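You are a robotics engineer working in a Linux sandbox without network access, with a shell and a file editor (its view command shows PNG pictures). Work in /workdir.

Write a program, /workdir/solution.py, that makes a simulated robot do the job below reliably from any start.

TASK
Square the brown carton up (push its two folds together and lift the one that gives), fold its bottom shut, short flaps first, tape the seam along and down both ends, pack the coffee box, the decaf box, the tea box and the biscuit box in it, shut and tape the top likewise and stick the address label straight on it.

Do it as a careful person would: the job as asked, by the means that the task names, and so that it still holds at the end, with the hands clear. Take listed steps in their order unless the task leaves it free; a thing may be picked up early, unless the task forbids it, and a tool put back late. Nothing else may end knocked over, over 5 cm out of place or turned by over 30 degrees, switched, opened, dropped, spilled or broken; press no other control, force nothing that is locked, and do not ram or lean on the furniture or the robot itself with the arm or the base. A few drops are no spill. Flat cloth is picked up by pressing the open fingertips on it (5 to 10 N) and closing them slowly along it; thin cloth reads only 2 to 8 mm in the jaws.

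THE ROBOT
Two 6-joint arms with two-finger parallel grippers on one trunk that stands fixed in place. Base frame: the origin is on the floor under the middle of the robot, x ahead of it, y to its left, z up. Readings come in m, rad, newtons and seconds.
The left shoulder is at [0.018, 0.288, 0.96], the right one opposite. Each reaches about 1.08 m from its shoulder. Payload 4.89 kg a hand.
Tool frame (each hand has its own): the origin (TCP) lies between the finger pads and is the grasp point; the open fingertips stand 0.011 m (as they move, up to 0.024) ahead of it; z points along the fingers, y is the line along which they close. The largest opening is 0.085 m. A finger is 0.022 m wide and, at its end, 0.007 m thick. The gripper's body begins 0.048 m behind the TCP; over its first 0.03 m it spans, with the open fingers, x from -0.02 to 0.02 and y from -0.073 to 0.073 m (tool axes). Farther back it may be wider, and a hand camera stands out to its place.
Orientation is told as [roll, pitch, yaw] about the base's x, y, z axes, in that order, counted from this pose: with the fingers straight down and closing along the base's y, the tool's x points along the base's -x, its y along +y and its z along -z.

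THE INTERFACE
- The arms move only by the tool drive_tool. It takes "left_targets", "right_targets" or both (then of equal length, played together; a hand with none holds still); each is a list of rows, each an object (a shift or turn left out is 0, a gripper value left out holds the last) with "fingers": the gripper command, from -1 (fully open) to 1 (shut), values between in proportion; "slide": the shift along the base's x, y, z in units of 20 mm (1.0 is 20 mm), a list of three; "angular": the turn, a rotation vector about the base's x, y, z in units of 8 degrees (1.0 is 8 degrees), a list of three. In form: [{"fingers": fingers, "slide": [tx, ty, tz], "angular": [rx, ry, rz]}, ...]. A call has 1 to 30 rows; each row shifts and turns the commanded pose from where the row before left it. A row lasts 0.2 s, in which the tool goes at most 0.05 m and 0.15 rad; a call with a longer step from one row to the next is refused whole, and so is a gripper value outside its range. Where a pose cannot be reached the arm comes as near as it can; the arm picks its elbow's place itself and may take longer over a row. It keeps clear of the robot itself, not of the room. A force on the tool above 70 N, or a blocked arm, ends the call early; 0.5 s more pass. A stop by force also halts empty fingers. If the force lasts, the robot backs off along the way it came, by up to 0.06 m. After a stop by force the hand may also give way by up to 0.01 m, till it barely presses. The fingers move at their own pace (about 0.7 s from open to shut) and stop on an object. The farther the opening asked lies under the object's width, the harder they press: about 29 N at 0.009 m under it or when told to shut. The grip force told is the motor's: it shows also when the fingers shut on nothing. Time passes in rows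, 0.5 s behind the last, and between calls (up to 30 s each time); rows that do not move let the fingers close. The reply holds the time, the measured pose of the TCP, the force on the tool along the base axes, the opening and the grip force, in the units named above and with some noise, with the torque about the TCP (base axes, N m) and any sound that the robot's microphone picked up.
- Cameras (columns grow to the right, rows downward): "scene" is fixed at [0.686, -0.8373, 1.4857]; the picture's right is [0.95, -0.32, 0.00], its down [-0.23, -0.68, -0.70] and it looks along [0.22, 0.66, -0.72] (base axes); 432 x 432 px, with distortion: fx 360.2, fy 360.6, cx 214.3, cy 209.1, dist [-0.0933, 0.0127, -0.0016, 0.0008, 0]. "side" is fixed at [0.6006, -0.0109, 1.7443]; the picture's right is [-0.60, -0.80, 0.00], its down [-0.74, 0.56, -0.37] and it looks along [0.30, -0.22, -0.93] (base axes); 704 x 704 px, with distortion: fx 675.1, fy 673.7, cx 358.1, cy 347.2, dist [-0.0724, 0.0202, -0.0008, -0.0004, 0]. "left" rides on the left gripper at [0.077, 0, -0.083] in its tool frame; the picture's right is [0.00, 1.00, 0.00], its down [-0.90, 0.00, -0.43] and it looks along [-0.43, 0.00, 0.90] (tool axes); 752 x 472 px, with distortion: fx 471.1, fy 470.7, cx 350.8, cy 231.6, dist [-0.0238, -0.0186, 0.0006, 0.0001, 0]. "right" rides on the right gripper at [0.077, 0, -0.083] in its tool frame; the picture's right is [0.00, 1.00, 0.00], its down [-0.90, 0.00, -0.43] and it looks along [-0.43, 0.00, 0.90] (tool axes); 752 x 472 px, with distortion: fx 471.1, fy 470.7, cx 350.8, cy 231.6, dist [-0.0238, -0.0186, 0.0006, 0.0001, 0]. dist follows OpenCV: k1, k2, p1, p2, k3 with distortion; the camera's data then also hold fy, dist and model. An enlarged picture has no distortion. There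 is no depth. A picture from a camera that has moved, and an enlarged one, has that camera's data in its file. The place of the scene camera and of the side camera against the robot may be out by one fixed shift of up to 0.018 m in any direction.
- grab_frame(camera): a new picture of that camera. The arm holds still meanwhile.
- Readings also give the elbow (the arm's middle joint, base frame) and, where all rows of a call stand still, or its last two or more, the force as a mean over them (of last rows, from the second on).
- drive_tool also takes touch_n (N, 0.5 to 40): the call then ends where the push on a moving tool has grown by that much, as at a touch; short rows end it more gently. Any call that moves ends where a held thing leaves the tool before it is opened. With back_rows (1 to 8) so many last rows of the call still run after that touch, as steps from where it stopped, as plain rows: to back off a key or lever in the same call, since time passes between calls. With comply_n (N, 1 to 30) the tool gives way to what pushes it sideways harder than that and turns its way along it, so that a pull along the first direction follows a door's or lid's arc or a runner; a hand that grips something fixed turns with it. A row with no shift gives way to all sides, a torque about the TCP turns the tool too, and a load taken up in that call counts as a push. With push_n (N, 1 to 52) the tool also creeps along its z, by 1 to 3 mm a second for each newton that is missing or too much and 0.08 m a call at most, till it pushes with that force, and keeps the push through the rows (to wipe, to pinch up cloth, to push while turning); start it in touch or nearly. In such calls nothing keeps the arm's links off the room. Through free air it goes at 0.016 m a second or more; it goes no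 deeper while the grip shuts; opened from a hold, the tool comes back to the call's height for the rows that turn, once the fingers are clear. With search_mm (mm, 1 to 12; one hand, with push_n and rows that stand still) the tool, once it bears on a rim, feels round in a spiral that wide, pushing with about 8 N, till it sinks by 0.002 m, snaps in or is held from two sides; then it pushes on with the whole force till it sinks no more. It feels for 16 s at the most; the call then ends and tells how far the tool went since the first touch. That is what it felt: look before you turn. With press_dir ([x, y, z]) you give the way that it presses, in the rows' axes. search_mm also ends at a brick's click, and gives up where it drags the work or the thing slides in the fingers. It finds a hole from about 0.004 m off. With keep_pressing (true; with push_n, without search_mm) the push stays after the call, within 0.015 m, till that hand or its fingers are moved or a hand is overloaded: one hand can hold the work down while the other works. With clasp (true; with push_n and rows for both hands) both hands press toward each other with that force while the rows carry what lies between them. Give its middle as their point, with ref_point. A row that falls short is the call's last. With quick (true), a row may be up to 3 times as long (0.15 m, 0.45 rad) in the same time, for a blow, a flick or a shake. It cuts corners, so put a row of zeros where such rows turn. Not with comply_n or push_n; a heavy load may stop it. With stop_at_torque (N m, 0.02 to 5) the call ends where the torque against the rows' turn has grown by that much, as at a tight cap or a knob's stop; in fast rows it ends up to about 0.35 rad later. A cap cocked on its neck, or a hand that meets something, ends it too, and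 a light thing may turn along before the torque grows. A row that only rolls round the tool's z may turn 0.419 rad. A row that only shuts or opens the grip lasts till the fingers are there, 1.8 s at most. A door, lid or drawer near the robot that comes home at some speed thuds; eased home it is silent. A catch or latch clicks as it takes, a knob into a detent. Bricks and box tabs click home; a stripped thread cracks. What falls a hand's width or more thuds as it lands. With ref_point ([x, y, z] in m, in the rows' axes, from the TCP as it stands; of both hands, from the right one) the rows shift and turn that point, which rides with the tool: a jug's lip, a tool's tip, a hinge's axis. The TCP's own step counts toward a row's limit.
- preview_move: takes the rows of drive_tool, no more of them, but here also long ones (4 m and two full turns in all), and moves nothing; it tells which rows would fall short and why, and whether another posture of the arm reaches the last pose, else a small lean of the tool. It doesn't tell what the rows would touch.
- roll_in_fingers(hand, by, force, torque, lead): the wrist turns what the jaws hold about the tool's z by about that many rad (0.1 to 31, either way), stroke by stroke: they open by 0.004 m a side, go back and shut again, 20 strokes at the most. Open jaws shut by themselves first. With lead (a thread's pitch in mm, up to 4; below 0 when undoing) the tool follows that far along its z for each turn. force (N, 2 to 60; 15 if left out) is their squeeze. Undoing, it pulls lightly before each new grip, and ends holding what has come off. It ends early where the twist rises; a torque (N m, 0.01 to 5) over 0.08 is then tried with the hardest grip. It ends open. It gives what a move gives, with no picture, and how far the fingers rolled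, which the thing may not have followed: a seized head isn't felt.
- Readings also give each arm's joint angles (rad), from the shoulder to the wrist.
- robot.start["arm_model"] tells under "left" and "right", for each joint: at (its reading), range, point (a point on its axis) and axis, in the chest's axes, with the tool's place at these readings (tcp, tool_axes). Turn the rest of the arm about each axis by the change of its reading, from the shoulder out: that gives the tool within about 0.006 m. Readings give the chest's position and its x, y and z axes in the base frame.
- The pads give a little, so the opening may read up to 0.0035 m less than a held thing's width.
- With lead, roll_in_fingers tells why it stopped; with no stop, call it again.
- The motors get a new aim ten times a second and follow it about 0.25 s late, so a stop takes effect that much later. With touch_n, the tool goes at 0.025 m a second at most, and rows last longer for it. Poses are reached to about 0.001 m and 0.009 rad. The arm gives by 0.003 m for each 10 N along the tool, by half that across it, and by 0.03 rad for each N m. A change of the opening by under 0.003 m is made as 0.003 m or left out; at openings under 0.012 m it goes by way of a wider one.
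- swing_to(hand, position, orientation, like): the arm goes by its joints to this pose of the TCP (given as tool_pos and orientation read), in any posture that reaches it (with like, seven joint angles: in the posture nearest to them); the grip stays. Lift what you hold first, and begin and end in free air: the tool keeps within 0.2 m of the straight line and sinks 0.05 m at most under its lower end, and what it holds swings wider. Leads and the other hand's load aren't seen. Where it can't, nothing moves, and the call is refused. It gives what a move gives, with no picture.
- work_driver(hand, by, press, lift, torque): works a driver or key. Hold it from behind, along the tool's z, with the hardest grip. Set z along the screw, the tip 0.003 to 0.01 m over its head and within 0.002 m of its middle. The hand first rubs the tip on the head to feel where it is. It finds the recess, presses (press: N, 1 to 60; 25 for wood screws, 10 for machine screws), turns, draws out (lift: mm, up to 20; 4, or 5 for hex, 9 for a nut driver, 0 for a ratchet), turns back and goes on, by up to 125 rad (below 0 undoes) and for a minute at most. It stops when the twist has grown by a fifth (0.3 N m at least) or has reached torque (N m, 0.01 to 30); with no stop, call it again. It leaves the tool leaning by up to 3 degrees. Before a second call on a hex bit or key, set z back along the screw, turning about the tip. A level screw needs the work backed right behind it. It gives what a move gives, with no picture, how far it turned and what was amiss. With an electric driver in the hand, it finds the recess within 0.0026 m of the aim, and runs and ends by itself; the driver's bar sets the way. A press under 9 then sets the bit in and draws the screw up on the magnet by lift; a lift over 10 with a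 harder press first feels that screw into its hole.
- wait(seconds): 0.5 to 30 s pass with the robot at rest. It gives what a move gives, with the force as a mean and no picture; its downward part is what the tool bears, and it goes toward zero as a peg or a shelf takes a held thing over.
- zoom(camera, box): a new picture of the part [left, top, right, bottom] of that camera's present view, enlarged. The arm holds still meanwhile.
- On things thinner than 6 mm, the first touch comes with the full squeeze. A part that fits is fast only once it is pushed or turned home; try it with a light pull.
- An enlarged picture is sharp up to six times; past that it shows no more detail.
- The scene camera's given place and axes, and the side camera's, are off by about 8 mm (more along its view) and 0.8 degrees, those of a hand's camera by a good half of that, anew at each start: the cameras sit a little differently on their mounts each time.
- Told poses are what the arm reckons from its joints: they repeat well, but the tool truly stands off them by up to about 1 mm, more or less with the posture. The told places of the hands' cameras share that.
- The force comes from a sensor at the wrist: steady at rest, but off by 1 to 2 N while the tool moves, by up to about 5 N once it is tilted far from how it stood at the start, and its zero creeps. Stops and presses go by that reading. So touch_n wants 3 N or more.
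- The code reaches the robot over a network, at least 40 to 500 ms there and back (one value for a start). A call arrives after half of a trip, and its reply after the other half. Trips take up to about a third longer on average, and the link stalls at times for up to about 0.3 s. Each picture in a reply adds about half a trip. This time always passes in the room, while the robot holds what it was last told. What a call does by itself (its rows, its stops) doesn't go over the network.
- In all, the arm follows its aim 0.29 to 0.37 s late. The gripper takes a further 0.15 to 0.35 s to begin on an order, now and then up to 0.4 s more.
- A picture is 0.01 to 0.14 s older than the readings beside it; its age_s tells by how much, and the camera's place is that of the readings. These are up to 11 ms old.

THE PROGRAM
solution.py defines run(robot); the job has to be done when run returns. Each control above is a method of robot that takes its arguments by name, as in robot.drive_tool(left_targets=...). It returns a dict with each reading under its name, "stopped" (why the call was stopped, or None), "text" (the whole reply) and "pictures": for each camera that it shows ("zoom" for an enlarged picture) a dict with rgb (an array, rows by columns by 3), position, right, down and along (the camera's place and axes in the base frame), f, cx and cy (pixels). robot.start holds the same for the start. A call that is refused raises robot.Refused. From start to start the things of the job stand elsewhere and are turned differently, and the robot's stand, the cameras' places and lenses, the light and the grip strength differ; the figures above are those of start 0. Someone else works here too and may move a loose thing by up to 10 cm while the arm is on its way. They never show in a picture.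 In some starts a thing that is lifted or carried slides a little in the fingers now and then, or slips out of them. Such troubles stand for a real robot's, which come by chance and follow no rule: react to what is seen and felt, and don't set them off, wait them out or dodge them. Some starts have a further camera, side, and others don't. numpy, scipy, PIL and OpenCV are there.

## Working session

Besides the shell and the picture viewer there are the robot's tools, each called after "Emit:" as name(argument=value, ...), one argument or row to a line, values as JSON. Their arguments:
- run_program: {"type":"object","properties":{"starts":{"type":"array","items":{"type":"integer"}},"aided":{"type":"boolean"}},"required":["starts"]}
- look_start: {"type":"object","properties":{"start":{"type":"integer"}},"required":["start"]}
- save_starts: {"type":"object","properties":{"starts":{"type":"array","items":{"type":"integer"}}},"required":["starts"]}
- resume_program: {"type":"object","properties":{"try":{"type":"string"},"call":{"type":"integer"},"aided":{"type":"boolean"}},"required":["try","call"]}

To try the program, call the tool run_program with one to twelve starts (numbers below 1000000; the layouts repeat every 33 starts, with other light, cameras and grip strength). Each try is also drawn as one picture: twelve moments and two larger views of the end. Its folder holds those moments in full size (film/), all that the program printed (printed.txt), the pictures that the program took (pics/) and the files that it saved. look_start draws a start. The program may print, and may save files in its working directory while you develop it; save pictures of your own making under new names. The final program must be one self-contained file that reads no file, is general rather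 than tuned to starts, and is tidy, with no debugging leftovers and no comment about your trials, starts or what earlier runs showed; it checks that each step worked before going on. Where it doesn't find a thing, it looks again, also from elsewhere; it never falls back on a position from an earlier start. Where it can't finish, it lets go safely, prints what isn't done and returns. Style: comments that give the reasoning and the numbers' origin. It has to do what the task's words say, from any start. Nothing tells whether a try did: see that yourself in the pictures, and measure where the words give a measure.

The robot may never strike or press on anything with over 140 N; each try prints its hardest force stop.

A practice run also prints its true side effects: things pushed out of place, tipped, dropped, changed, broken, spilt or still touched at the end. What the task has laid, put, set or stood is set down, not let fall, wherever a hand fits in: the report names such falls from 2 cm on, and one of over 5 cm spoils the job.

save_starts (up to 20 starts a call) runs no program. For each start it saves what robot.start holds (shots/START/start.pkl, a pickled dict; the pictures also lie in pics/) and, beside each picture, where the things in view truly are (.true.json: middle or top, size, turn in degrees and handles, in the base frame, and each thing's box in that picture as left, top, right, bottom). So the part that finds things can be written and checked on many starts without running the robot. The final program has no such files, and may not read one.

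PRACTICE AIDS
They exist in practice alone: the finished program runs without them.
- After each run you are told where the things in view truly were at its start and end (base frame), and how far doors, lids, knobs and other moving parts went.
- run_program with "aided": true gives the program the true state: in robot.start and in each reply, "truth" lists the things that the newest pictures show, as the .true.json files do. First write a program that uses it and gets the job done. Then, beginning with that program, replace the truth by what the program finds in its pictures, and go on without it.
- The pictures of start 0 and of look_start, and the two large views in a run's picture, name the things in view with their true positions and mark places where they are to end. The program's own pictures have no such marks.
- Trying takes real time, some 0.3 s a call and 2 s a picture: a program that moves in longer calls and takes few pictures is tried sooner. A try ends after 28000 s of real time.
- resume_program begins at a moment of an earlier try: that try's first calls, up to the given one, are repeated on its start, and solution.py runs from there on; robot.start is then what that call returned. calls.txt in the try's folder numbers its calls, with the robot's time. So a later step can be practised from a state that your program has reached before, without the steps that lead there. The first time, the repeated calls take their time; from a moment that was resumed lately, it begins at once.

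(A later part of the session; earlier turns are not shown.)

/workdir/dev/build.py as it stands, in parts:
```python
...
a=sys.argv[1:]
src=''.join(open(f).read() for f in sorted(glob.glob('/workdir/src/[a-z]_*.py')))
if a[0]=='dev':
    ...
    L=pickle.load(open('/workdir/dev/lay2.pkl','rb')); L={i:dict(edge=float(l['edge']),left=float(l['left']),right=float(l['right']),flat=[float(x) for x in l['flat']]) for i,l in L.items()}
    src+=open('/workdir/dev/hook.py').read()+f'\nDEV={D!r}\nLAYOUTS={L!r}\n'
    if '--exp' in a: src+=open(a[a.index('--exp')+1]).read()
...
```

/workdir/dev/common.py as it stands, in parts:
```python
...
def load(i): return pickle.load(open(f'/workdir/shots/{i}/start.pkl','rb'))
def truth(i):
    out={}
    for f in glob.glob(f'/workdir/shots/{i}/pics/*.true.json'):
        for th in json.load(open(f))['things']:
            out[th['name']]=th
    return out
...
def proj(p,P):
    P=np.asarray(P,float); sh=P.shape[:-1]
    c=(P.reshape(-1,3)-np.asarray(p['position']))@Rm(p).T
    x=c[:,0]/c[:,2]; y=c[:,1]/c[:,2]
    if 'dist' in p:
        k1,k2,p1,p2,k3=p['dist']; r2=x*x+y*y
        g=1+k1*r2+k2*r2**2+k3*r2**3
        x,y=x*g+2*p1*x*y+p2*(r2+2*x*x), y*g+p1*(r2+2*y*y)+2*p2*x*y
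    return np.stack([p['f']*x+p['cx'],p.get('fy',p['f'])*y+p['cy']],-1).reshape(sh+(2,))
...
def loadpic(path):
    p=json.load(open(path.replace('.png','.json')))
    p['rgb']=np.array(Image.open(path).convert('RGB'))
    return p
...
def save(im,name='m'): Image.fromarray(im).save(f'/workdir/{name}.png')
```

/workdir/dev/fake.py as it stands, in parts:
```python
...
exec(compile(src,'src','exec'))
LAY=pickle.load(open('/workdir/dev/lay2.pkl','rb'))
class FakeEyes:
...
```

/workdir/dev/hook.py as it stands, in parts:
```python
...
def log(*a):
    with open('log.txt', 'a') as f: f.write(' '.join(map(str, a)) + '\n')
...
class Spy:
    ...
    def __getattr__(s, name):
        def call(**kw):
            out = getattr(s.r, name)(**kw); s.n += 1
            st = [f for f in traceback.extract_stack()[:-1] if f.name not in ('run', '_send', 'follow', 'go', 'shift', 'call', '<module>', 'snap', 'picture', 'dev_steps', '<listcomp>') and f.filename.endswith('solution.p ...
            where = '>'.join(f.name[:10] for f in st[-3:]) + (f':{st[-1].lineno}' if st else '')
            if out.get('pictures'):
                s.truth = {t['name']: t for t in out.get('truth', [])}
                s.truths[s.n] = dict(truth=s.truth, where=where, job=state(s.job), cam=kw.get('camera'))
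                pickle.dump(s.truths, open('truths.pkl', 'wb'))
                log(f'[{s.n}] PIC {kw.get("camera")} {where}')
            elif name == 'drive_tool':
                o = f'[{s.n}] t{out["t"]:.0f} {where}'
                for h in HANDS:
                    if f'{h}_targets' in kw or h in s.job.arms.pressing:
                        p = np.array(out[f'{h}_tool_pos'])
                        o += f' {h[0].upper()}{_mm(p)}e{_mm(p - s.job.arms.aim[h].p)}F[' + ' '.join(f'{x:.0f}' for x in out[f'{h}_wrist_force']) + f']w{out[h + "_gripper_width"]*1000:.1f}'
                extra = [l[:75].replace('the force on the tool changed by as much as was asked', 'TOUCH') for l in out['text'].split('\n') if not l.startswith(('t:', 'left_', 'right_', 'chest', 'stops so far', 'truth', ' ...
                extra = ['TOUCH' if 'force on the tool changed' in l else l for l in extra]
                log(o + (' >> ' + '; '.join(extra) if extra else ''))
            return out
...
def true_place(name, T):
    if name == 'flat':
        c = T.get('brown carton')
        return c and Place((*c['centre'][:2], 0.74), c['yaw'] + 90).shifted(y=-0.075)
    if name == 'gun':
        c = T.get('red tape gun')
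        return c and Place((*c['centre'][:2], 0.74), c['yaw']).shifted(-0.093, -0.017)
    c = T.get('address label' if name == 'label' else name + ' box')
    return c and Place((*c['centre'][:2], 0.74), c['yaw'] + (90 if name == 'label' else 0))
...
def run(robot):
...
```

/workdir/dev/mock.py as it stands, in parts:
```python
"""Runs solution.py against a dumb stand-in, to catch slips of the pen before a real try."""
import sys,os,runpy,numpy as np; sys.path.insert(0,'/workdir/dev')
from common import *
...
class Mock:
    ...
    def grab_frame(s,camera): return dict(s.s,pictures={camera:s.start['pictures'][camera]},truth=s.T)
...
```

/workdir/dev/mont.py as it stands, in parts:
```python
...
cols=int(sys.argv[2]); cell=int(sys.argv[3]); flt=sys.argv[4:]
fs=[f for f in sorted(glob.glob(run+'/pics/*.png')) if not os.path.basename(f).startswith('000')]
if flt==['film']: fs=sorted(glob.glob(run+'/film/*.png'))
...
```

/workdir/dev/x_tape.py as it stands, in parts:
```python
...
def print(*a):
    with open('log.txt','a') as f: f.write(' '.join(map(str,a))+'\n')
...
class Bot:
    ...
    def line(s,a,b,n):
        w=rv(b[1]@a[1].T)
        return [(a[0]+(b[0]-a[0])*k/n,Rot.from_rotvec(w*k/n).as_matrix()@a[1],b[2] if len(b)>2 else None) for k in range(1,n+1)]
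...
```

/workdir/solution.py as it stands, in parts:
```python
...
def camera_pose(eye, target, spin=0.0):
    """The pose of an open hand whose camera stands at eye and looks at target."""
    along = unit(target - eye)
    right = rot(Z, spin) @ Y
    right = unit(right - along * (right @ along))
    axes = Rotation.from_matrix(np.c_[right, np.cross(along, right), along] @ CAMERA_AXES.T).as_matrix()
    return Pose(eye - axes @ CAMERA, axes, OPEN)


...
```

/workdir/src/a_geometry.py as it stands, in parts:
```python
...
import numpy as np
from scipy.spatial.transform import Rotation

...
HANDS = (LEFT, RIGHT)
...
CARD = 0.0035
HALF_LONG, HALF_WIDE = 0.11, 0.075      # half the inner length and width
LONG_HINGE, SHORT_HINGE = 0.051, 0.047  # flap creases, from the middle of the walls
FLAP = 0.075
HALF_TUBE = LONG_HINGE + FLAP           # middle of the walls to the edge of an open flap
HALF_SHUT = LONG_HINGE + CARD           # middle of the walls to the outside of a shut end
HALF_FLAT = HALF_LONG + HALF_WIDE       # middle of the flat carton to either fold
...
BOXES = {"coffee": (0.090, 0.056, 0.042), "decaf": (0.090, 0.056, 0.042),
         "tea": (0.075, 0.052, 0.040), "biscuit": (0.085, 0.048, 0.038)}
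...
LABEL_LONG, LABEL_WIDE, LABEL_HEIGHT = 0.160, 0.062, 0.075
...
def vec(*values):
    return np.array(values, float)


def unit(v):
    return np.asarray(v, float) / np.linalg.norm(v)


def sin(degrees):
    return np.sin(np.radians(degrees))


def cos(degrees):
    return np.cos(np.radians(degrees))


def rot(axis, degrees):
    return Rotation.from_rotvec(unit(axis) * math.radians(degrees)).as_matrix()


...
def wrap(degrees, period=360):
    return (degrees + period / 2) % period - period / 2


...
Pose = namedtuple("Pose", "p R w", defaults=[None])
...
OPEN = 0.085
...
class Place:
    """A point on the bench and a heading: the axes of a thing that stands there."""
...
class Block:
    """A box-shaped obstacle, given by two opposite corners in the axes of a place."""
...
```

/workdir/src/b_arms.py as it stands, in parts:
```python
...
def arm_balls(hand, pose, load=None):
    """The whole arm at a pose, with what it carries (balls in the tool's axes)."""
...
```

View /workdir/m.png

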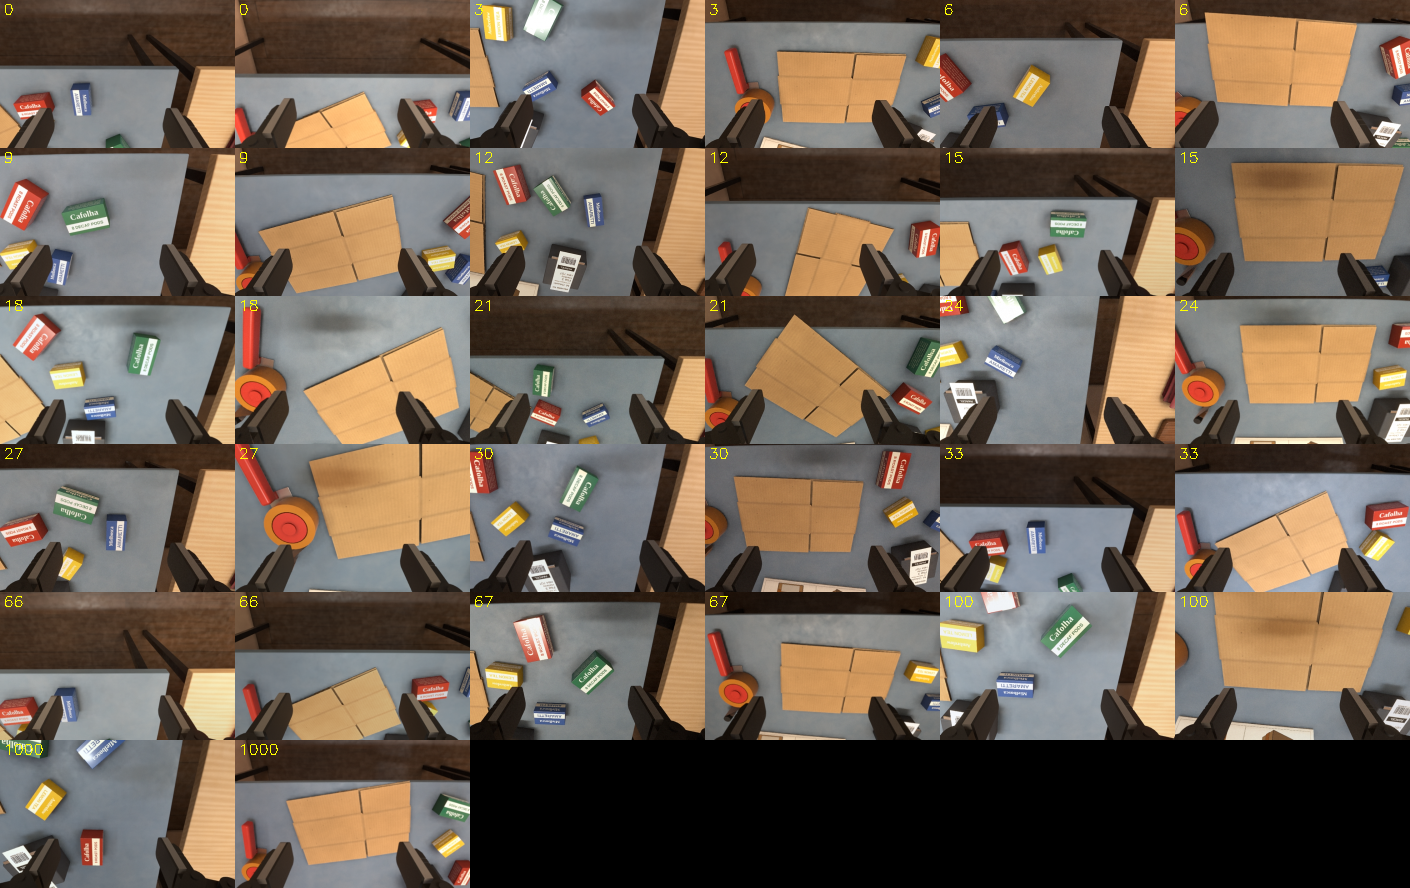

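```bash
cd /workdir; cat > /tmp/c1.py <<'E'
import sys; sys.path.insert(0,'/workdir/dev')
from common import *
import math
L=pickle.load(open('dev/lay2.pkl','rb'))
W=900; canvas=np.full((700,2*700,3),30,np.uint8)
cols=dict(coffee=(255,60,60),decaf=(60,255,60),tea=(255,255,0),biscuit=(80,80,255),flat=(255,160,60),bench=(200,200,200),handle=(255,0,255),roll=(0,255,255),floor=(120,70,40))
def feats(c):
    l=np.log(c+8.); return np.c_[l[:,0]-l[:,2],l[:,1]-(l[:,0]+l[:,2])/2,l.mean(1)]
bs=[]
rng=np.random.default_rng(0)
for i in list(range(36))+[66,67,100,1000]:
    s=load(i); T=truth(i); l=L[i%33]
    for h in('left','right'):
        p=s['pictures'][h]; im=cv2.GaussianBlur(p['rgb'],(0,0),1).astype(float)
        def samp(P):
            uv=proj(p,P).round().astype(int); ok=(uv[:,0]>=0)&(uv[:,0]<752)&(uv[:,1]>=0)&(uv[:,1]<472)&((uv[:,1]<280)|(abs(uv[:,0]-350)<100))
            return im[uv[ok,1],uv[ok,0]]
        def rect(x,y,yaw,a,b,z,n=60):
            q=rng.uniform(-1,1,(n,2))*(a/2,b/2); c,s_=math.cos(math.radians(yaw)),math.sin(math.radians(yaw))
            return np.c_[x+q[:,0]*c-q[:,1]*s_,y+q[:,0]*s_+q[:,1]*c,np.full(n,z)]
        B=samp(rect(l['edge']+0.18,-0.2,0,0.3,1.0,0.74,3000)); f=feats(B); f=f[(f[:,0]<0.03)&(f[:,2]>3.8)]
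        if len(f)<30: continue
        ref=np.median(f,0); bs.append(ref)
        G=dict(bench=f[:60])
        for n in('coffee','decaf','tea','biscuit'):
            t=T[n+' box']; G[n]=feats(samp(rect(*t['centre'][:2],t['yaw'],t['size'][0]-0.022,t['size'][1]-0.022,0.78,100)))
        G['flat']=feats(samp(rect(*l['flat'],0.2,0.3,0.75)))
        G['floor']=feats(samp(rect(l['edge']-0.1,-0.2,0,0.1,0.6,0.74,30)))
        if 'red tape gun' in T:
            x,y,yaw=l['gun']; G['handle']=feats(samp(rect(x,y,yaw,0.08,0.004,0.78))); 
            a=math.radians(yaw); G['roll']=feats(samp(rect(x+0.134*math.cos(a)-0.027*math.sin(a),y+0.134*math.sin(a)+0.027*math.cos(a),0,0.07,0.07,0.795,100)))
        for n,f in G.items():
            for w,g,b in f-ref:
                cv2.circle(canvas,(int(220+w*190),int(350-g*400)),1,cols[n],-1); cv2.circle(canvas,(int(920+w*190),int(250-b*220)),1,cols[n],-1)
for w in np.arange(-1,2.6,0.5):
    for x0 in(220,920): cv2.line(canvas,(int(x0+w*190),0),(int(x0+w*190),700),(90,90,90),1); cv2.putText(canvas,'%.1f'%w,(int(x0+w*190),690),0,0.4,(255,255,255))
for g in np.arange(-0.75,0.8,0.25): cv2.line(canvas,(0,int(350-g*400)),(700,int(350-g*400)),(90,90,90),1); cv2.putText(canvas,'%.2f'%g,(0,int(350-g*400)),0,0.4,(255,255,255))
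for g in np.arange(-2,1.1,0.5): cv2.line(canvas,(700,int(250-g*220)),(1400,int(250-g*220)),(90,90,90),1); cv2.putText(canvas,'%.2f'%g,(700,int(250-g*220)),0,0.4,(255,255,255))
save(canvas); bs=np.array(bs); print(np.percentile(bs,[0,10,50,90,100],axis=0).round(2))
E
python3 /tmp/c1.py
```

```text
[[-0.35 -0.07  4.21]
 [-0.1  -0.01  4.84]
 [-0.05  0.    5.01]
 [ 0.    0.02  5.17]
 [ 0.02  0.03  5.31]]
```

View /workdir/m.png

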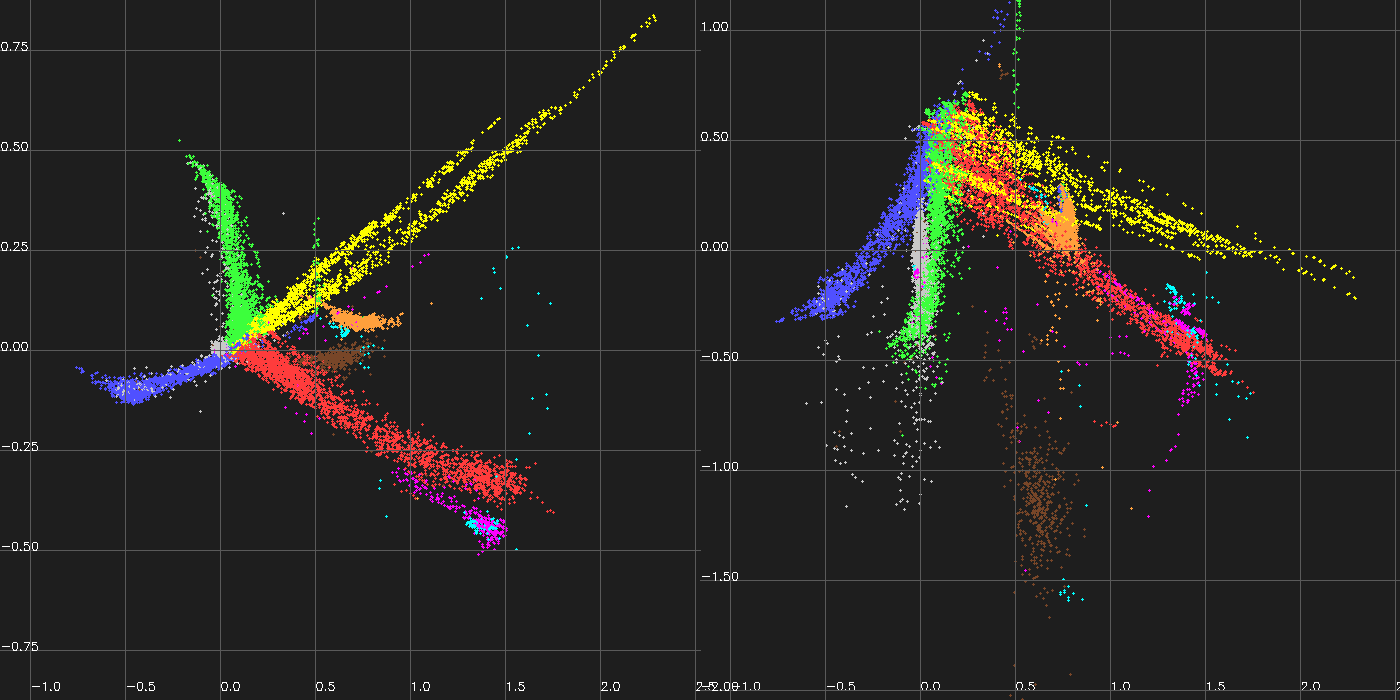

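```bash
cd /workdir; cat > src/c_eyes.py <<'E'


# ---------------------------------------------------------------- seeing

BENCH_GUESS = 0.74  # an ordinary bench's height, until it has been felt
CAMERA = vec(0.077, 0, -0.083)  # on the hand, in the tool's axes
CAMERA_AXES = np.c_[(0, 1, 0), (-0.9021, 0, -0.4315), (-0.4315, 0, 0.9021)]  # right, down, along

# Hue (middle, half range) and the chroma from which it counts, both against the bench's grey.
COLOURS = {"coffee": (-30, 19, 0.2), "decaf": (85, 32, 0.14), "tea": (36, 14, 0.3), "biscuit": (200, 35, 0.16),
           "carton": (10, 11, 0.38), "gun": (-32, 19, 0.55)}


def camera_pose(eye, target, spin=0.0):
    """The pose of an open hand whose camera stands at eye and looks at target."""
    along = unit(target - eye)
    right = rot(Z, spin) @ Y
    right = unit(right - along * (right @ along))
    axes = Rotation.from_matrix(np.c_[right, np.cross(along, right), along] @ CAMERA_AXES.T).as_matrix()
    return Pose(eye - axes @ CAMERA, axes, OPEN)


def ramp(value, low, high):
    return np.clip((value - low) / (high - low), 0, 1)


def corners(xs, ys, zs):
    return np.array(list(itertools.product(xs, ys, zs)), float)


class Shape(namedtuple("Shape", "kind shear short near far", defaults=[90.0, 0.0, 0.0, 0.0])):
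    """How the carton lies and is folded.

    kind: "flat", "tube" (lying open), "inverted" (standing on its top flaps), "lying" (with the
    bottom shut and facing away) or "upright". shear is the angle between its walls; short, near
    and far tell how far the upper flaps of a standing carton are folded in.
    """

    @property
    def middle(self):
        """The height of the middle of the walls."""
        return {"flat": 0.0055, "inverted": HALF_TUBE, "upright": HALF_SHUT}.get(self.kind, HALF_WIDE * sin(self.shear) + CARD)

    def parts(self):
        """The corners of its convex parts, in its own axes."""
        if self.kind == "flat":
            return [corners((-HALF_TUBE, HALF_TUBE), (-HALF_FLAT, HALF_FLAT), (0.001, 0.01))]
        wide, long, skew = HALF_WIDE * sin(self.shear) + CARD, HALF_LONG + CARD, HALF_WIDE * cos(self.shear)
        if self.kind in ("tube", "lying"):
            back = HALF_TUBE if self.kind == "tube" else HALF_SHUT
            return [np.vstack([corners((-HALF_TUBE, back), (-long - s * skew, long - s * skew), [wide + s * wide]) for s in (-1, 1)])]
        ends = {s: (-long - s * skew, long - s * skew) for s in (-1, 1)}
        parts = [np.vstack([corners([s * wide], ends[s], (0, self.middle + LONG_HINGE)) for s in ends])]
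        for s, angle in ((-1, self.near), (1, self.far)):
            parts.append(np.vstack([corners([s * (HALF_WIDE * sin(self.shear) + CARD * cos(angle) - r * sin(angle))],
                                            np.add(ends[s], (CARD, -CARD)),
                                            [self.middle + LONG_HINGE + CARD * sin(angle) + r * cos(angle)]) for r in (0, FLAP)]))
        for end in (0, 1):
            inward = 1 - 2 * end
            parts.append(np.array([(s * (wide - 2 * CARD), ends[s][end] + inward * r * sin(self.short),
                                    self.middle + SHORT_HINGE + r * cos(self.short)) for s in ends for r in (0, FLAP)]))
        return parts

    def block(self, place):
        points = np.vstack(self.parts())
        return Block(place, points.min(0) * (1, 1, 0), points.max(0))


def thing_parts(name):
    """The convex parts of a thing that show its colour."""
    if name == "flat":
        return Shape("flat").parts()
    if name == "label":
        return [corners((-LABEL_LONG / 2, LABEL_LONG / 2), (-LABEL_WIDE / 2, LABEL_WIDE / 2), [LABEL_HEIGHT])]
    if name == "gun":  # the handle, and the hub of the roll
        hub = [(0.131 + 0.036 * cos(a), 0.024 + 0.036 * sin(a), 0.056) for a in range(0, 360, 20)]
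        return [corners((-0.064, 0.064), (-0.01, 0.01), (0.016, 0.043)), np.array(hub)]
    length, width, height = BOXES[name]
    return [corners((-length / 2, length / 2), (-width / 2, width / 2), (0, height))]


def climb(score, start, steps, halvings=5):
    """The best values near start, found by trying a step each way, with ever smaller steps."""
    best, steps = np.array(start, float), np.array(steps, float)
    top = score(best)
    for _ in range(halvings + 1):
        for _ in range(25):
            before = best
            for step in np.diag(steps):
                for trial in (best + step, best - step):
                    value = score(trial)
                    if value > top:
                        best, top = trial, value
                        break
            if best is before:
                break
        steps /= 2
    return best, top


class Picture:
    """An undistorted picture of a hand camera, with its colours measured against the bench."""

    def __init__(self, hand, data, mount, balls):
        self.hand = hand
        self.lens = np.array([[data["f"], 0, data["cx"]], [0, data.get("fy", data["f"]), data["cy"]], [0, 0, 1]])
        self.rgb = cv2.undistort(data["rgb"], self.lens, np.asarray(data.get("dist", np.zeros(5)), float))
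        self.told = np.asarray(data["position"], float), np.c_[data["right"], data["down"], data["along"]]
        self.remount(mount)
        clear = np.ones(self.rgb.shape[:2], np.uint8)
        for *centre, radius in balls:  # the arms hide a part of the view
            x, y, depth = (centre - self.position) @ self.axes
            if depth > radius + 0.012:
                size = data["f"] * (radius + 0.007) * math.hypot(x, y, depth) / depth ** 2
                cv2.circle(clear, tuple(map(int, self.project(centre))), int(size), 0, -1)
        self.clear = clear > 0
        red, green, blue = np.log(cv2.GaussianBlur(self.rgb.astype(np.float32), (0, 0), 0.9) + 8).transpose(2, 0, 1)
        shades = np.stack([red - blue, 2 * green - red - blue, (red + green + blue) / 3])
        grey = self.clear & (np.abs(shades[0] + 0.1) < 0.25) & (np.abs(shades[1]) < 0.2) & (shades[2] > 4.2)
        bench = np.median(shades[:, grey], axis=1) if grey.any() else vec(0, 0, 5)
        warm, green, self.light = shades - bench[:, None, None].astype(np.float32)
        self.hue, self.chroma = np.degrees(np.arctan2(green, warm)), np.hypot(warm, green)

    def remount(self, mount):
        """Correct the told place of the camera by a shift and a turn in its own axes."""
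        position, axes = self.told
        self.position, self.axes = position + axes @ mount[:3], axes @ Rotation.from_rotvec(mount[3:]).as_matrix()

    def project(self, points):
        seen = (np.asarray(points) - self.position) @ self.axes @ self.lens.T
        return seen[..., :2] / np.maximum(seen[..., 2:], 0.02)

    def rays(self, pixels):
        rays = np.c_[pixels, np.ones(len(pixels))] @ np.linalg.inv(self.lens).T @ self.axes.T
        return rays / np.linalg.norm(rays, axis=1, keepdims=True)

    def sample(self, image, grid):
        """The image's values at a grid of points; 0 where the picture does not show them."""
        return cv2.remap(image, self.project(grid).astype(np.float32), None, cv2.INTER_LINEAR)

    def outline(self, parts):
        mask = np.zeros(self.clear.shape, np.uint8)
        for part in parts:
            cv2.fillConvexPoly(mask, cv2.convexHull(np.round(self.project(part) * 16).astype(np.int32)), 1, shift=4)
        return mask

    def white(self):
        top = max(0.25, np.percentile(self.light[self.clear], 99.7))
        return ramp(self.light, 0.4 * top, 0.7 * top) * ramp(self.chroma, 0.5, 0.35)

    def evidence(self, name, white=0.8):
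        """For each pixel, from -1 to 1, how much it looks like the thing; 0 where it is hidden."""
        if name == "bench":
            like = ramp(self.chroma, 0.35, 0.22) * ramp(self.light, -0.75, -0.5)
        elif name == "label":
            like = cv2.morphologyEx(self.white(), cv2.MORPH_CLOSE, np.ones((5, 5)))
        else:
            hue, spread, chroma = COLOURS["carton" if name == "flat" else name]
            like = ramp(self.chroma, 0.6 * chroma, 1.4 * chroma) * ramp(np.abs(wrap(self.hue - hue)), spread + 3, spread - 3)
            if name in BOXES:  # each has a white band, and its top can glare
                like = np.maximum(like, white * self.white())
            else:  # the floor is a much darker brown than card in the shade
                like *= ramp(self.light, -1.3, -0.9)
        return ((2 * like - 1) * self.clear).astype(np.float32)


def level_grid(xs, ys, z):
    return np.stack([*np.meshgrid(xs, ys, indexing="ij"), np.full((len(xs), len(ys)), z)], axis=-1)


class Eyes:
    """Finds things by fitting their outlines to the colours in pictures of the hand cameras."""

    CELL = 0.004
    XS, YS = np.arange(0.3, 1.25, CELL), np.arange(-1.0, 0.75, CELL)  # all that the arms can reach

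    def __init__(self, robot):
        self.robot, self.height = robot, BENCH_GUESS
        self.mounts = {hand: np.zeros(6) for hand in HANDS}

    def picture(self, hand, balls):
        return Picture(hand, self.robot.grab_frame(camera=hand)["pictures"][hand], self.mounts[hand], balls)

    def calibrate(self, pictures):
        """Find how the cameras really sit: rays to the same bit of print have to meet."""
        cell = 0.0008
        grid = level_grid(np.arange(0.5, 1.2, cell), np.arange(-0.5, 0.5, cell), self.height + 0.04)
        sift, features = cv2.SIFT_create(contrastThreshold=0.02), []
        for picture in pictures:  # seen from straight above, the print looks alike in all of them
            seen = cv2.erode(picture.sample(picture.clear.astype(np.uint8), grid), np.ones((15, 15)))
            keys, looks = sift.detectAndCompute(picture.sample(cv2.cvtColor(picture.rgb, cv2.COLOR_RGB2GRAY), grid), seen)
            points = grid[0, 0] + np.array([(key.pt[1], key.pt[0], 0) for key in keys]).reshape(-1, 3) * cell
            features.append((picture, points, looks))
        pairs = []
        for (first, points, looks), (second, other_points, other_looks) in itertools.combinations(features, 2):
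            if len(points) > 1 and len(other_points) > 1:
                matches = [(best.queryIdx, best.trainIdx) for best, rival in cv2.BFMatcher().knnMatch(looks, other_looks, 2)
                           if best.distance < 0.8 * rival.distance
                           and np.linalg.norm(points[best.queryIdx] - other_points[best.trainIdx]) < 0.08]
                if matches:
                    own, others = np.array(matches).T
                    pairs.append((first, first.project(points[own]), second, second.project(other_points[others])))

        def misses(mounts):
            """By how many half millimetres the rays miss, and how far the mounts are off in usual errors."""
            self.mounts = dict(zip(HANDS, mounts.reshape(2, 6) * np.repeat((0.004, 0.007), 3)))
            for picture in pictures:
                picture.remount(self.mounts[picture.hand])
            gaps = []
            for first, pixels, second, other_pixels in pairs:
                across = np.cross(first.rays(pixels), second.rays(other_pixels))
                gaps.append(across @ (second.position - first.position) / np.linalg.norm(across, axis=1) / 0.0005)
            return np.concatenate([*gaps, mounts])

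        mounts = np.zeros(12)
        for tolerance in (10, 3, 1):
            mounts = least_squares(misses, mounts, loss="cauchy", f_scale=tolerance).x
        return int(np.sum(np.abs(misses(mounts)[:-12]) < 2))

    def top_view(self, pictures, images, height):
        """The mean of some images over a level plane; 0 where none of them shows it."""
        grid = level_grid(self.XS, self.YS, self.height + height)
        views = sum(picture.sample(picture.clear.astype(np.float32), grid) for picture in pictures)
        return sum(picture.sample(image, grid) for picture, image in zip(pictures, images)) / np.maximum(views, 1)

    def bench(self, pictures):
        """The bench as a block that stands on its near edge, or None."""
        view = self.top_view(pictures, [picture.evidence("bench") for picture in pictures], 0) > 0.3
        rows = view.mean(axis=1)
        edge = int(np.argmax(rows > 0.35 * rows.max()))
        columns = np.flatnonzero(view[edge + 2:edge + 60].mean(axis=0) > 0.4)
        if len(columns) < 100:
            return None
        return Block(Place((self.XS[edge], 0, self.height), 0), (0, self.YS[columns[0]], -0.04), (0.8, self.YS[columns[-1]], 0))

    def agreement(self, pictures, images, parts):
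        """How well an outline is filled with its colour and how little spills over it, from -1 to 1."""
        inside, around = [], []
        for picture, image in zip(pictures, images):
            mask = picture.outline(parts)
            inside.append(image[(mask > 0) & picture.clear])
            around.append(image[(cv2.dilate(mask, np.ones((17, 17))) > cv2.dilate(mask, np.ones((5, 5)))) & picture.clear])
        inside, around = np.concatenate(inside), np.concatenate(around)
        return float(inside.mean() - around.mean()) / 2 if min(len(inside), len(around)) > 300 else -1.0

    def fit(self, pictures, images, model, start, steps):
        """The values for which a model's outlines gather the most evidence, and their agreement."""
        def gathered(values):
            parts = model(values)
            masks = (picture.outline(parts) for picture in pictures)
            return sum(cv2.mean(image, mask)[0] * cv2.countNonZero(mask) for image, mask in zip(images, masks))

        values, total = climb(gathered, start, steps)
        return values, total, self.agreement(pictures, images, model(values))

    def place(self, values):
        return Place((values[0], values[1], self.height), values[2])

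    def find(self, name, pictures):
        """Where a thing lies on the bench, or None if no picture shows it well."""
        parts = thing_parts(name)
        view = self.top_view(pictures, [picture.evidence(name, 0.6) for picture in pictures], parts[0][:, 2].max())
        reach = int(np.linalg.norm(np.vstack(parts)[:, :2], axis=1).max() / self.CELL) + 5
        best = (-1.0,)
        for yaw in range(0, 360, 5) if name == "gun" else range(-90, 90, 5):
            foot = np.zeros((2 * reach + 1, 2 * reach + 1), np.uint8)
            for part in parts:
                cells = (part @ rot(Z, yaw).T)[:, 1::-1] / self.CELL + reach
                cv2.fillConvexPoly(foot, cv2.convexHull(np.round(cells).astype(np.int32)), 1)
            ring = cv2.dilate(foot, np.ones((7, 7))) - foot
            match = cv2.filter2D(view, -1, foot / foot.sum() - 0.5 * ring / ring.sum(), borderType=cv2.BORDER_CONSTANT)
            row, column = np.unravel_index(match.argmax(), match.shape)
            best = max(best, (match[row, column], self.XS[row], self.YS[column], yaw))
        values, _, agreement = self.fit(pictures, [picture.evidence(name) for picture in pictures],
                                        lambda values: [self.place(values).points(part) for part in parts],
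                                        best[1:], (0.006, 0.006, 4))
        self.last = best[0], agreement
        return self.place(values) if agreement > 0.55 else None

    def carton(self, pictures, guess, shapes):
        """The place and shape that fit best, starting from a guess and some shapes, or None."""
        images, fits = [picture.evidence("carton") for picture in pictures], []
        for shape in shapes:
            free = {"tube": ("shear",), "inverted": ("shear", "near", "far"), "upright": ("near", "far")}.get(shape.kind, ())

            def folded(values):
                return shape._replace(**{key: float(np.clip(angle, -15, 135 if key == "shear" else 92))
                                         for key, angle in zip(free, values[3:])})

            values, total, agreement = self.fit(
                pictures, images, lambda values: [self.place(values).points(part) for part in folded(values).parts()],
                (*guess.origin[:2], guess.yaw, *(getattr(shape, key) for key in free)), (0.012, 0.012, 4, *[12] * len(free)))
            fits.append((total, agreement, self.place(values), folded(values)))
        _, agreement, place, shape = max(fits, key=lambda fit: fit[0])
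        self.last = agreement
        return (place, shape) if agreement > 0.55 else None
E
sed -i 's/^from scipy.spatial.transform import Rotation/from scipy.optimize import least_squares\nfrom scipy.spatial.transform import Rotation/' src/a_geometry.py
cat > dev/vis.py <<'E'
"""Offline use of the program's vision on a run's pictures."""
import sys,glob,types,time; sys.path.insert(0,'/workdir/dev')
import common, pickle
src=''.join(open(f).read() for f in sorted(glob.glob('/workdir/src/[a-z]_*.py')))
exec(compile(src+open('/workdir/dev/hook.py').read(),'src','exec'))
def pics_of(r,eyes=None):
    d=common.run(r); T=pickle.load(open(d+'/truths.pkl','rb')); files=[f for f in sorted(glob.glob(d+'/pics/*.png')) if not f.split('/')[-1].startswith('000')]
    out={}
    for (n,t),f in zip(T.items(),files):
        if t['cam'] not in HANDS: continue
        try: st=pickle.loads(t['job'])
        except Exception:
            class U(pickle.Unpickler):
                def find_class(s,m,nm): return (lambda *a:a) and type('S',(),{'__new__':lambda c,*a:a}) if nm=='Shape' else super().find_class(m,nm)
            import io; st=U(io.BytesIO(t['job'])).load()
        A=st['arms']; balls=np.vstack([arm_balls(h,A['aim'][h],A['load'][h]) for h in HANDS])
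        mount=st['eyes']['mounts'][t['cam']] if 'mounts' in st['eyes'] else np.zeros(6)
        p=Picture(t['cam'],common.loadpic(f),mount,balls); p.truth=t['truth']; p.where=t['where']; p.st=st; p.n=n; out[n]=p
    return out
def overlay(p,parts,col=(255,0,255),im=None):
    im=p.rgb.copy() if im is None else im
    c,_=cv2.findContours(p.outline(parts),cv2.RETR_LIST,cv2.CHAIN_APPROX_NONE); cv2.drawContours(im,c,-1,col,1); return im
def grey(e): return np.repeat(((e+1)*127).astype(np.uint8)[...,None],3,2)
def tile(ims,cols,w):
    ims=[cv2.resize(i,(w,int(w*ims[0].shape[0]/ims[0].shape[1])),interpolation=cv2.INTER_AREA) for i in ims]; ims+=[ims[0]*0]*(-len(ims)%cols)
    common.save(np.vstack([np.hstack(ims[k:k+cols]) for k in range(0,len(ims),cols)]))
def err(p,t,period=180): return 'None' if p is None else '?' if t is None else '%.1f,%.1f,%.1f'%(*(p.origin-t.origin)[:2]*1000,wrap(p.yaw-t.yaw,period))
E
cat > /tmp/v1.py <<'E'
import sys; sys.path.insert(0,'/workdir/dev')
from vis import *
P=pics_of('038'); print([(n,p.where[-22:]) for n,p in P.items()])
S=list(P.values())[:6]; T={k:v for p in S for k,v in p.truth.items()}
e=Eyes(None)
def each():
    for p in S:
        o=p.hand[0]+' '
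        for n in('flat','gun','label',*BOXES):
            r=e.find(n,[p]); o+=f'{n[:3]} {err(r,true_place(n,T))} ({e.last[1]:.2f}) '
        print(o)
each()
t=time.time(); print('matches',e.calibrate(S),time.time()-t,{h:(m[:3]*1000,np.degrees(m[3:])) for h,m in e.mounts.items()})
each()
t=time.time(); R={n:e.find(n,S) for n in('flat','gun','label',*BOXES)}; print(time.time()-t,{n:err(r,true_place(n,T)) for n,r in R.items()})
b=e.bench(S); print(b.place,b.low,b.high)
ims=[]
for p in S:
    im=p.rgb.copy(); im[~p.clear]//=3
    for n,r in R.items():
        if r: overlay(p,[r.points(q) for q in thing_parts(n)],im=im)
    ims.append(im)
tile(ims,2,700)
E
python3 /tmp/v1.py; python3 - <<'E'
import sys; sys.path.insert(0,'/workdir/dev')
from common import *
print({(round(truth(i).get('brown carton left wall',{'now':2})['now']),round(truth(i).get('brown carton back wall',{'now':178})['now'])) for i in range(33)})
E
```

```text
[(2, 'repare>survey>look:592'), (4, 'repare>survey>look:592'), (6, 'repare>survey>look:592'), (9, 'repare>survey>look:592'), (12, 'rvey>overview>look:592'), (14, 'rvey>overview>look:592'), (21, '>move_box>take_box:695'), (34, '>move_box>take_box:695'), (47, 'at>see_carton>look:592'), (49, 'at>see_carton>look:592'), (60, 'at>see_carton>look:592'), (62, 'at>see_carton>look:592'), (83, 're>see_carton>look:592'), (85, 're>see_carton>look:592'), (93, 'to>see_carton>look:592'), (95, 'to>see_carton>look:592'), (124, 'ut>see_carton>look:592'), (126, 'ut>see_carton>look:592'), (132, 'pe>see_carton>look:592'), (134, 'tape>take_gun:1042'), (136, 'gain>overview>look:592'), (138, 'gain>overview>look:592'), (206, 'pe>see_carton>look:592'), (208, 'pe>see_carton>look:592')]
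l fla 1.3,-3.4,-0.2 (0.97) gun None (0.26) lab 2.5,-2.5,-1.5 (0.85) cof 3.3,1.8,0.5 (0.81) dec 4.8,0.3,-1.2 (0.79) tea 3.7,-1.0,1.9 (0.92) bis 5.1,-2.4,-0.2 (0.67) 
l fla 0.7,3.7,1.0 (0.99) gun None (0.37) lab 22.5,-222.5,-21.2 (0.71) cof 2.6,5.5,0.0 (0.95) dec 5.0,6.0,-0.1 (0.92) tea 5.0,5.0,0.0 (0.87) bis 10.4,-2.0,-10.0 (0.90) 
r fla 3.3,-8.4,1.0 (0.97) gun None (0.26) lab 27.1,-240.0,3.0 (0.69) cof 4.4,-5.7,0.5 (0.91) dec 5.0,-6.0,-4.0 (0.85) tea 3.9,-4.9,-0.8 (0.91) bis 2.3,-9.3,2.4 (0.83) 
r fla 309.0,814.4,75.2 (0.70) gun None (-1.00) lab -11.0,0.0,0.0 (0.83) cof -5.0,0.8,-0.2 (0.88) dec -2.6,-2.7,-0.8 (0.87) tea -7.0,-0.7,0.5 (0.88) bis -9.4,-4.8,-3.9 (0.71) 
l fla -69.5,893.6,-15.2 (0.94) gun 5.0,554.7,2.4 (0.56) lab None (-1.00) cof 2.8,2.5,-0.1 (0.92) dec 5.3,1.0,1.2 (0.83) tea 4.4,1.3,0.5 (0.93) bis None (-1.00) 
r fla -2.0,-9.5,0.6 (0.98) gun 1.8,-3.4,0.2 (0.92) lab None (-1.00) cof -4.5,-10.3,0.0 (0.95) dec -3.2,-10.8,-1.0 (0.98) tea None (-1.00) bis None (-1.00) 
matches 828 3.0897810459136963 {'left': (array([-6.798, -3.265, -5.763]), array([ 0.06 ,  0.72 , -0.365])), 'right': (array([ 1.727,  1.1  , -4.383]), array([-0.412,  0.447, -0.005]))}
l fla 1.9,0.9,0.0 (0.97) gun None (0.16) lab 1.8,3.3,-0.5 (0.86) cof 1.1,4.6,1.5 (0.81) dec 1.1,3.5,-0.5 (0.79) tea 1.0,4.1,1.0 (0.93) bis 1.9,4.0,0.8 (0.68) 
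l fla -0.3,-0.9,1.5 (0.99) gun None (0.37) lab 19.6,-224.7,-21.0 (0.72) cof -1.0,0.5,1.0 (0.95) dec 0.3,1.6,-0.5 (0.93) tea 2.0,1.3,0.6 (0.89) bis 6.8,-4.5,-12.0 (0.90) 
r fla 1.8,-2.4,1.0 (0.98) gun None (0.26) lab 26.3,-234.1,3.5 (0.69) cof 0.2,1.4,0.9 (0.92) dec 0.8,2.4,-1.8 (0.86) tea 2.0,5.0,0.5 (0.92) bis 1.5,4.0,1.0 (0.86) 
r fla 326.2,824.3,75.6 (0.64) gun None (-1.00) lab 1.0,-0.7,0.0 (0.85) cof 0.7,0.0,-0.1 (0.89) dec 1.5,-1.1,0.1 (0.88) tea 1.5,0.6,0.0 (0.90) bis 2.0,-1.0,-0.5 (0.73) 
l fla -78.8,897.3,-14.8 (0.94) gun 2.5,554.1,3.0 (0.57) lab None (-1.00) cof -0.2,1.7,0.0 (0.92) dec 2.0,0.4,-0.2 (0.84) tea 0.9,2.0,0.8 (0.93) bis None (-1.00) 
r fla 2.0,0.0,0.6 (0.99) gun 6.8,1.0,0.6 (0.95) lab None (-1.00) cof 0.6,1.6,0.6 (0.96) dec 6.0,-36.5,-15.2 (0.60) tea None (-1.00) bis None (-1.00) 
2.9276955127716064 {'flat': '1.7,-0.5,0.8', 'gun': '6.8,1.0,0.6', 'label': '1.5,1.3,0.1', 'coffee': '0.3,0.9,0.5', 'decaf': '0.9,1.5,-0.8', 'tea': '1.3,1.5,-0.8', 'biscuit': '1.9,2.1,1.5'}
(0.584 0.000 0.0) [ 0.    -0.824 -0.04 ] [0.8   0.372 0.   ]
{(2, 178)}
```

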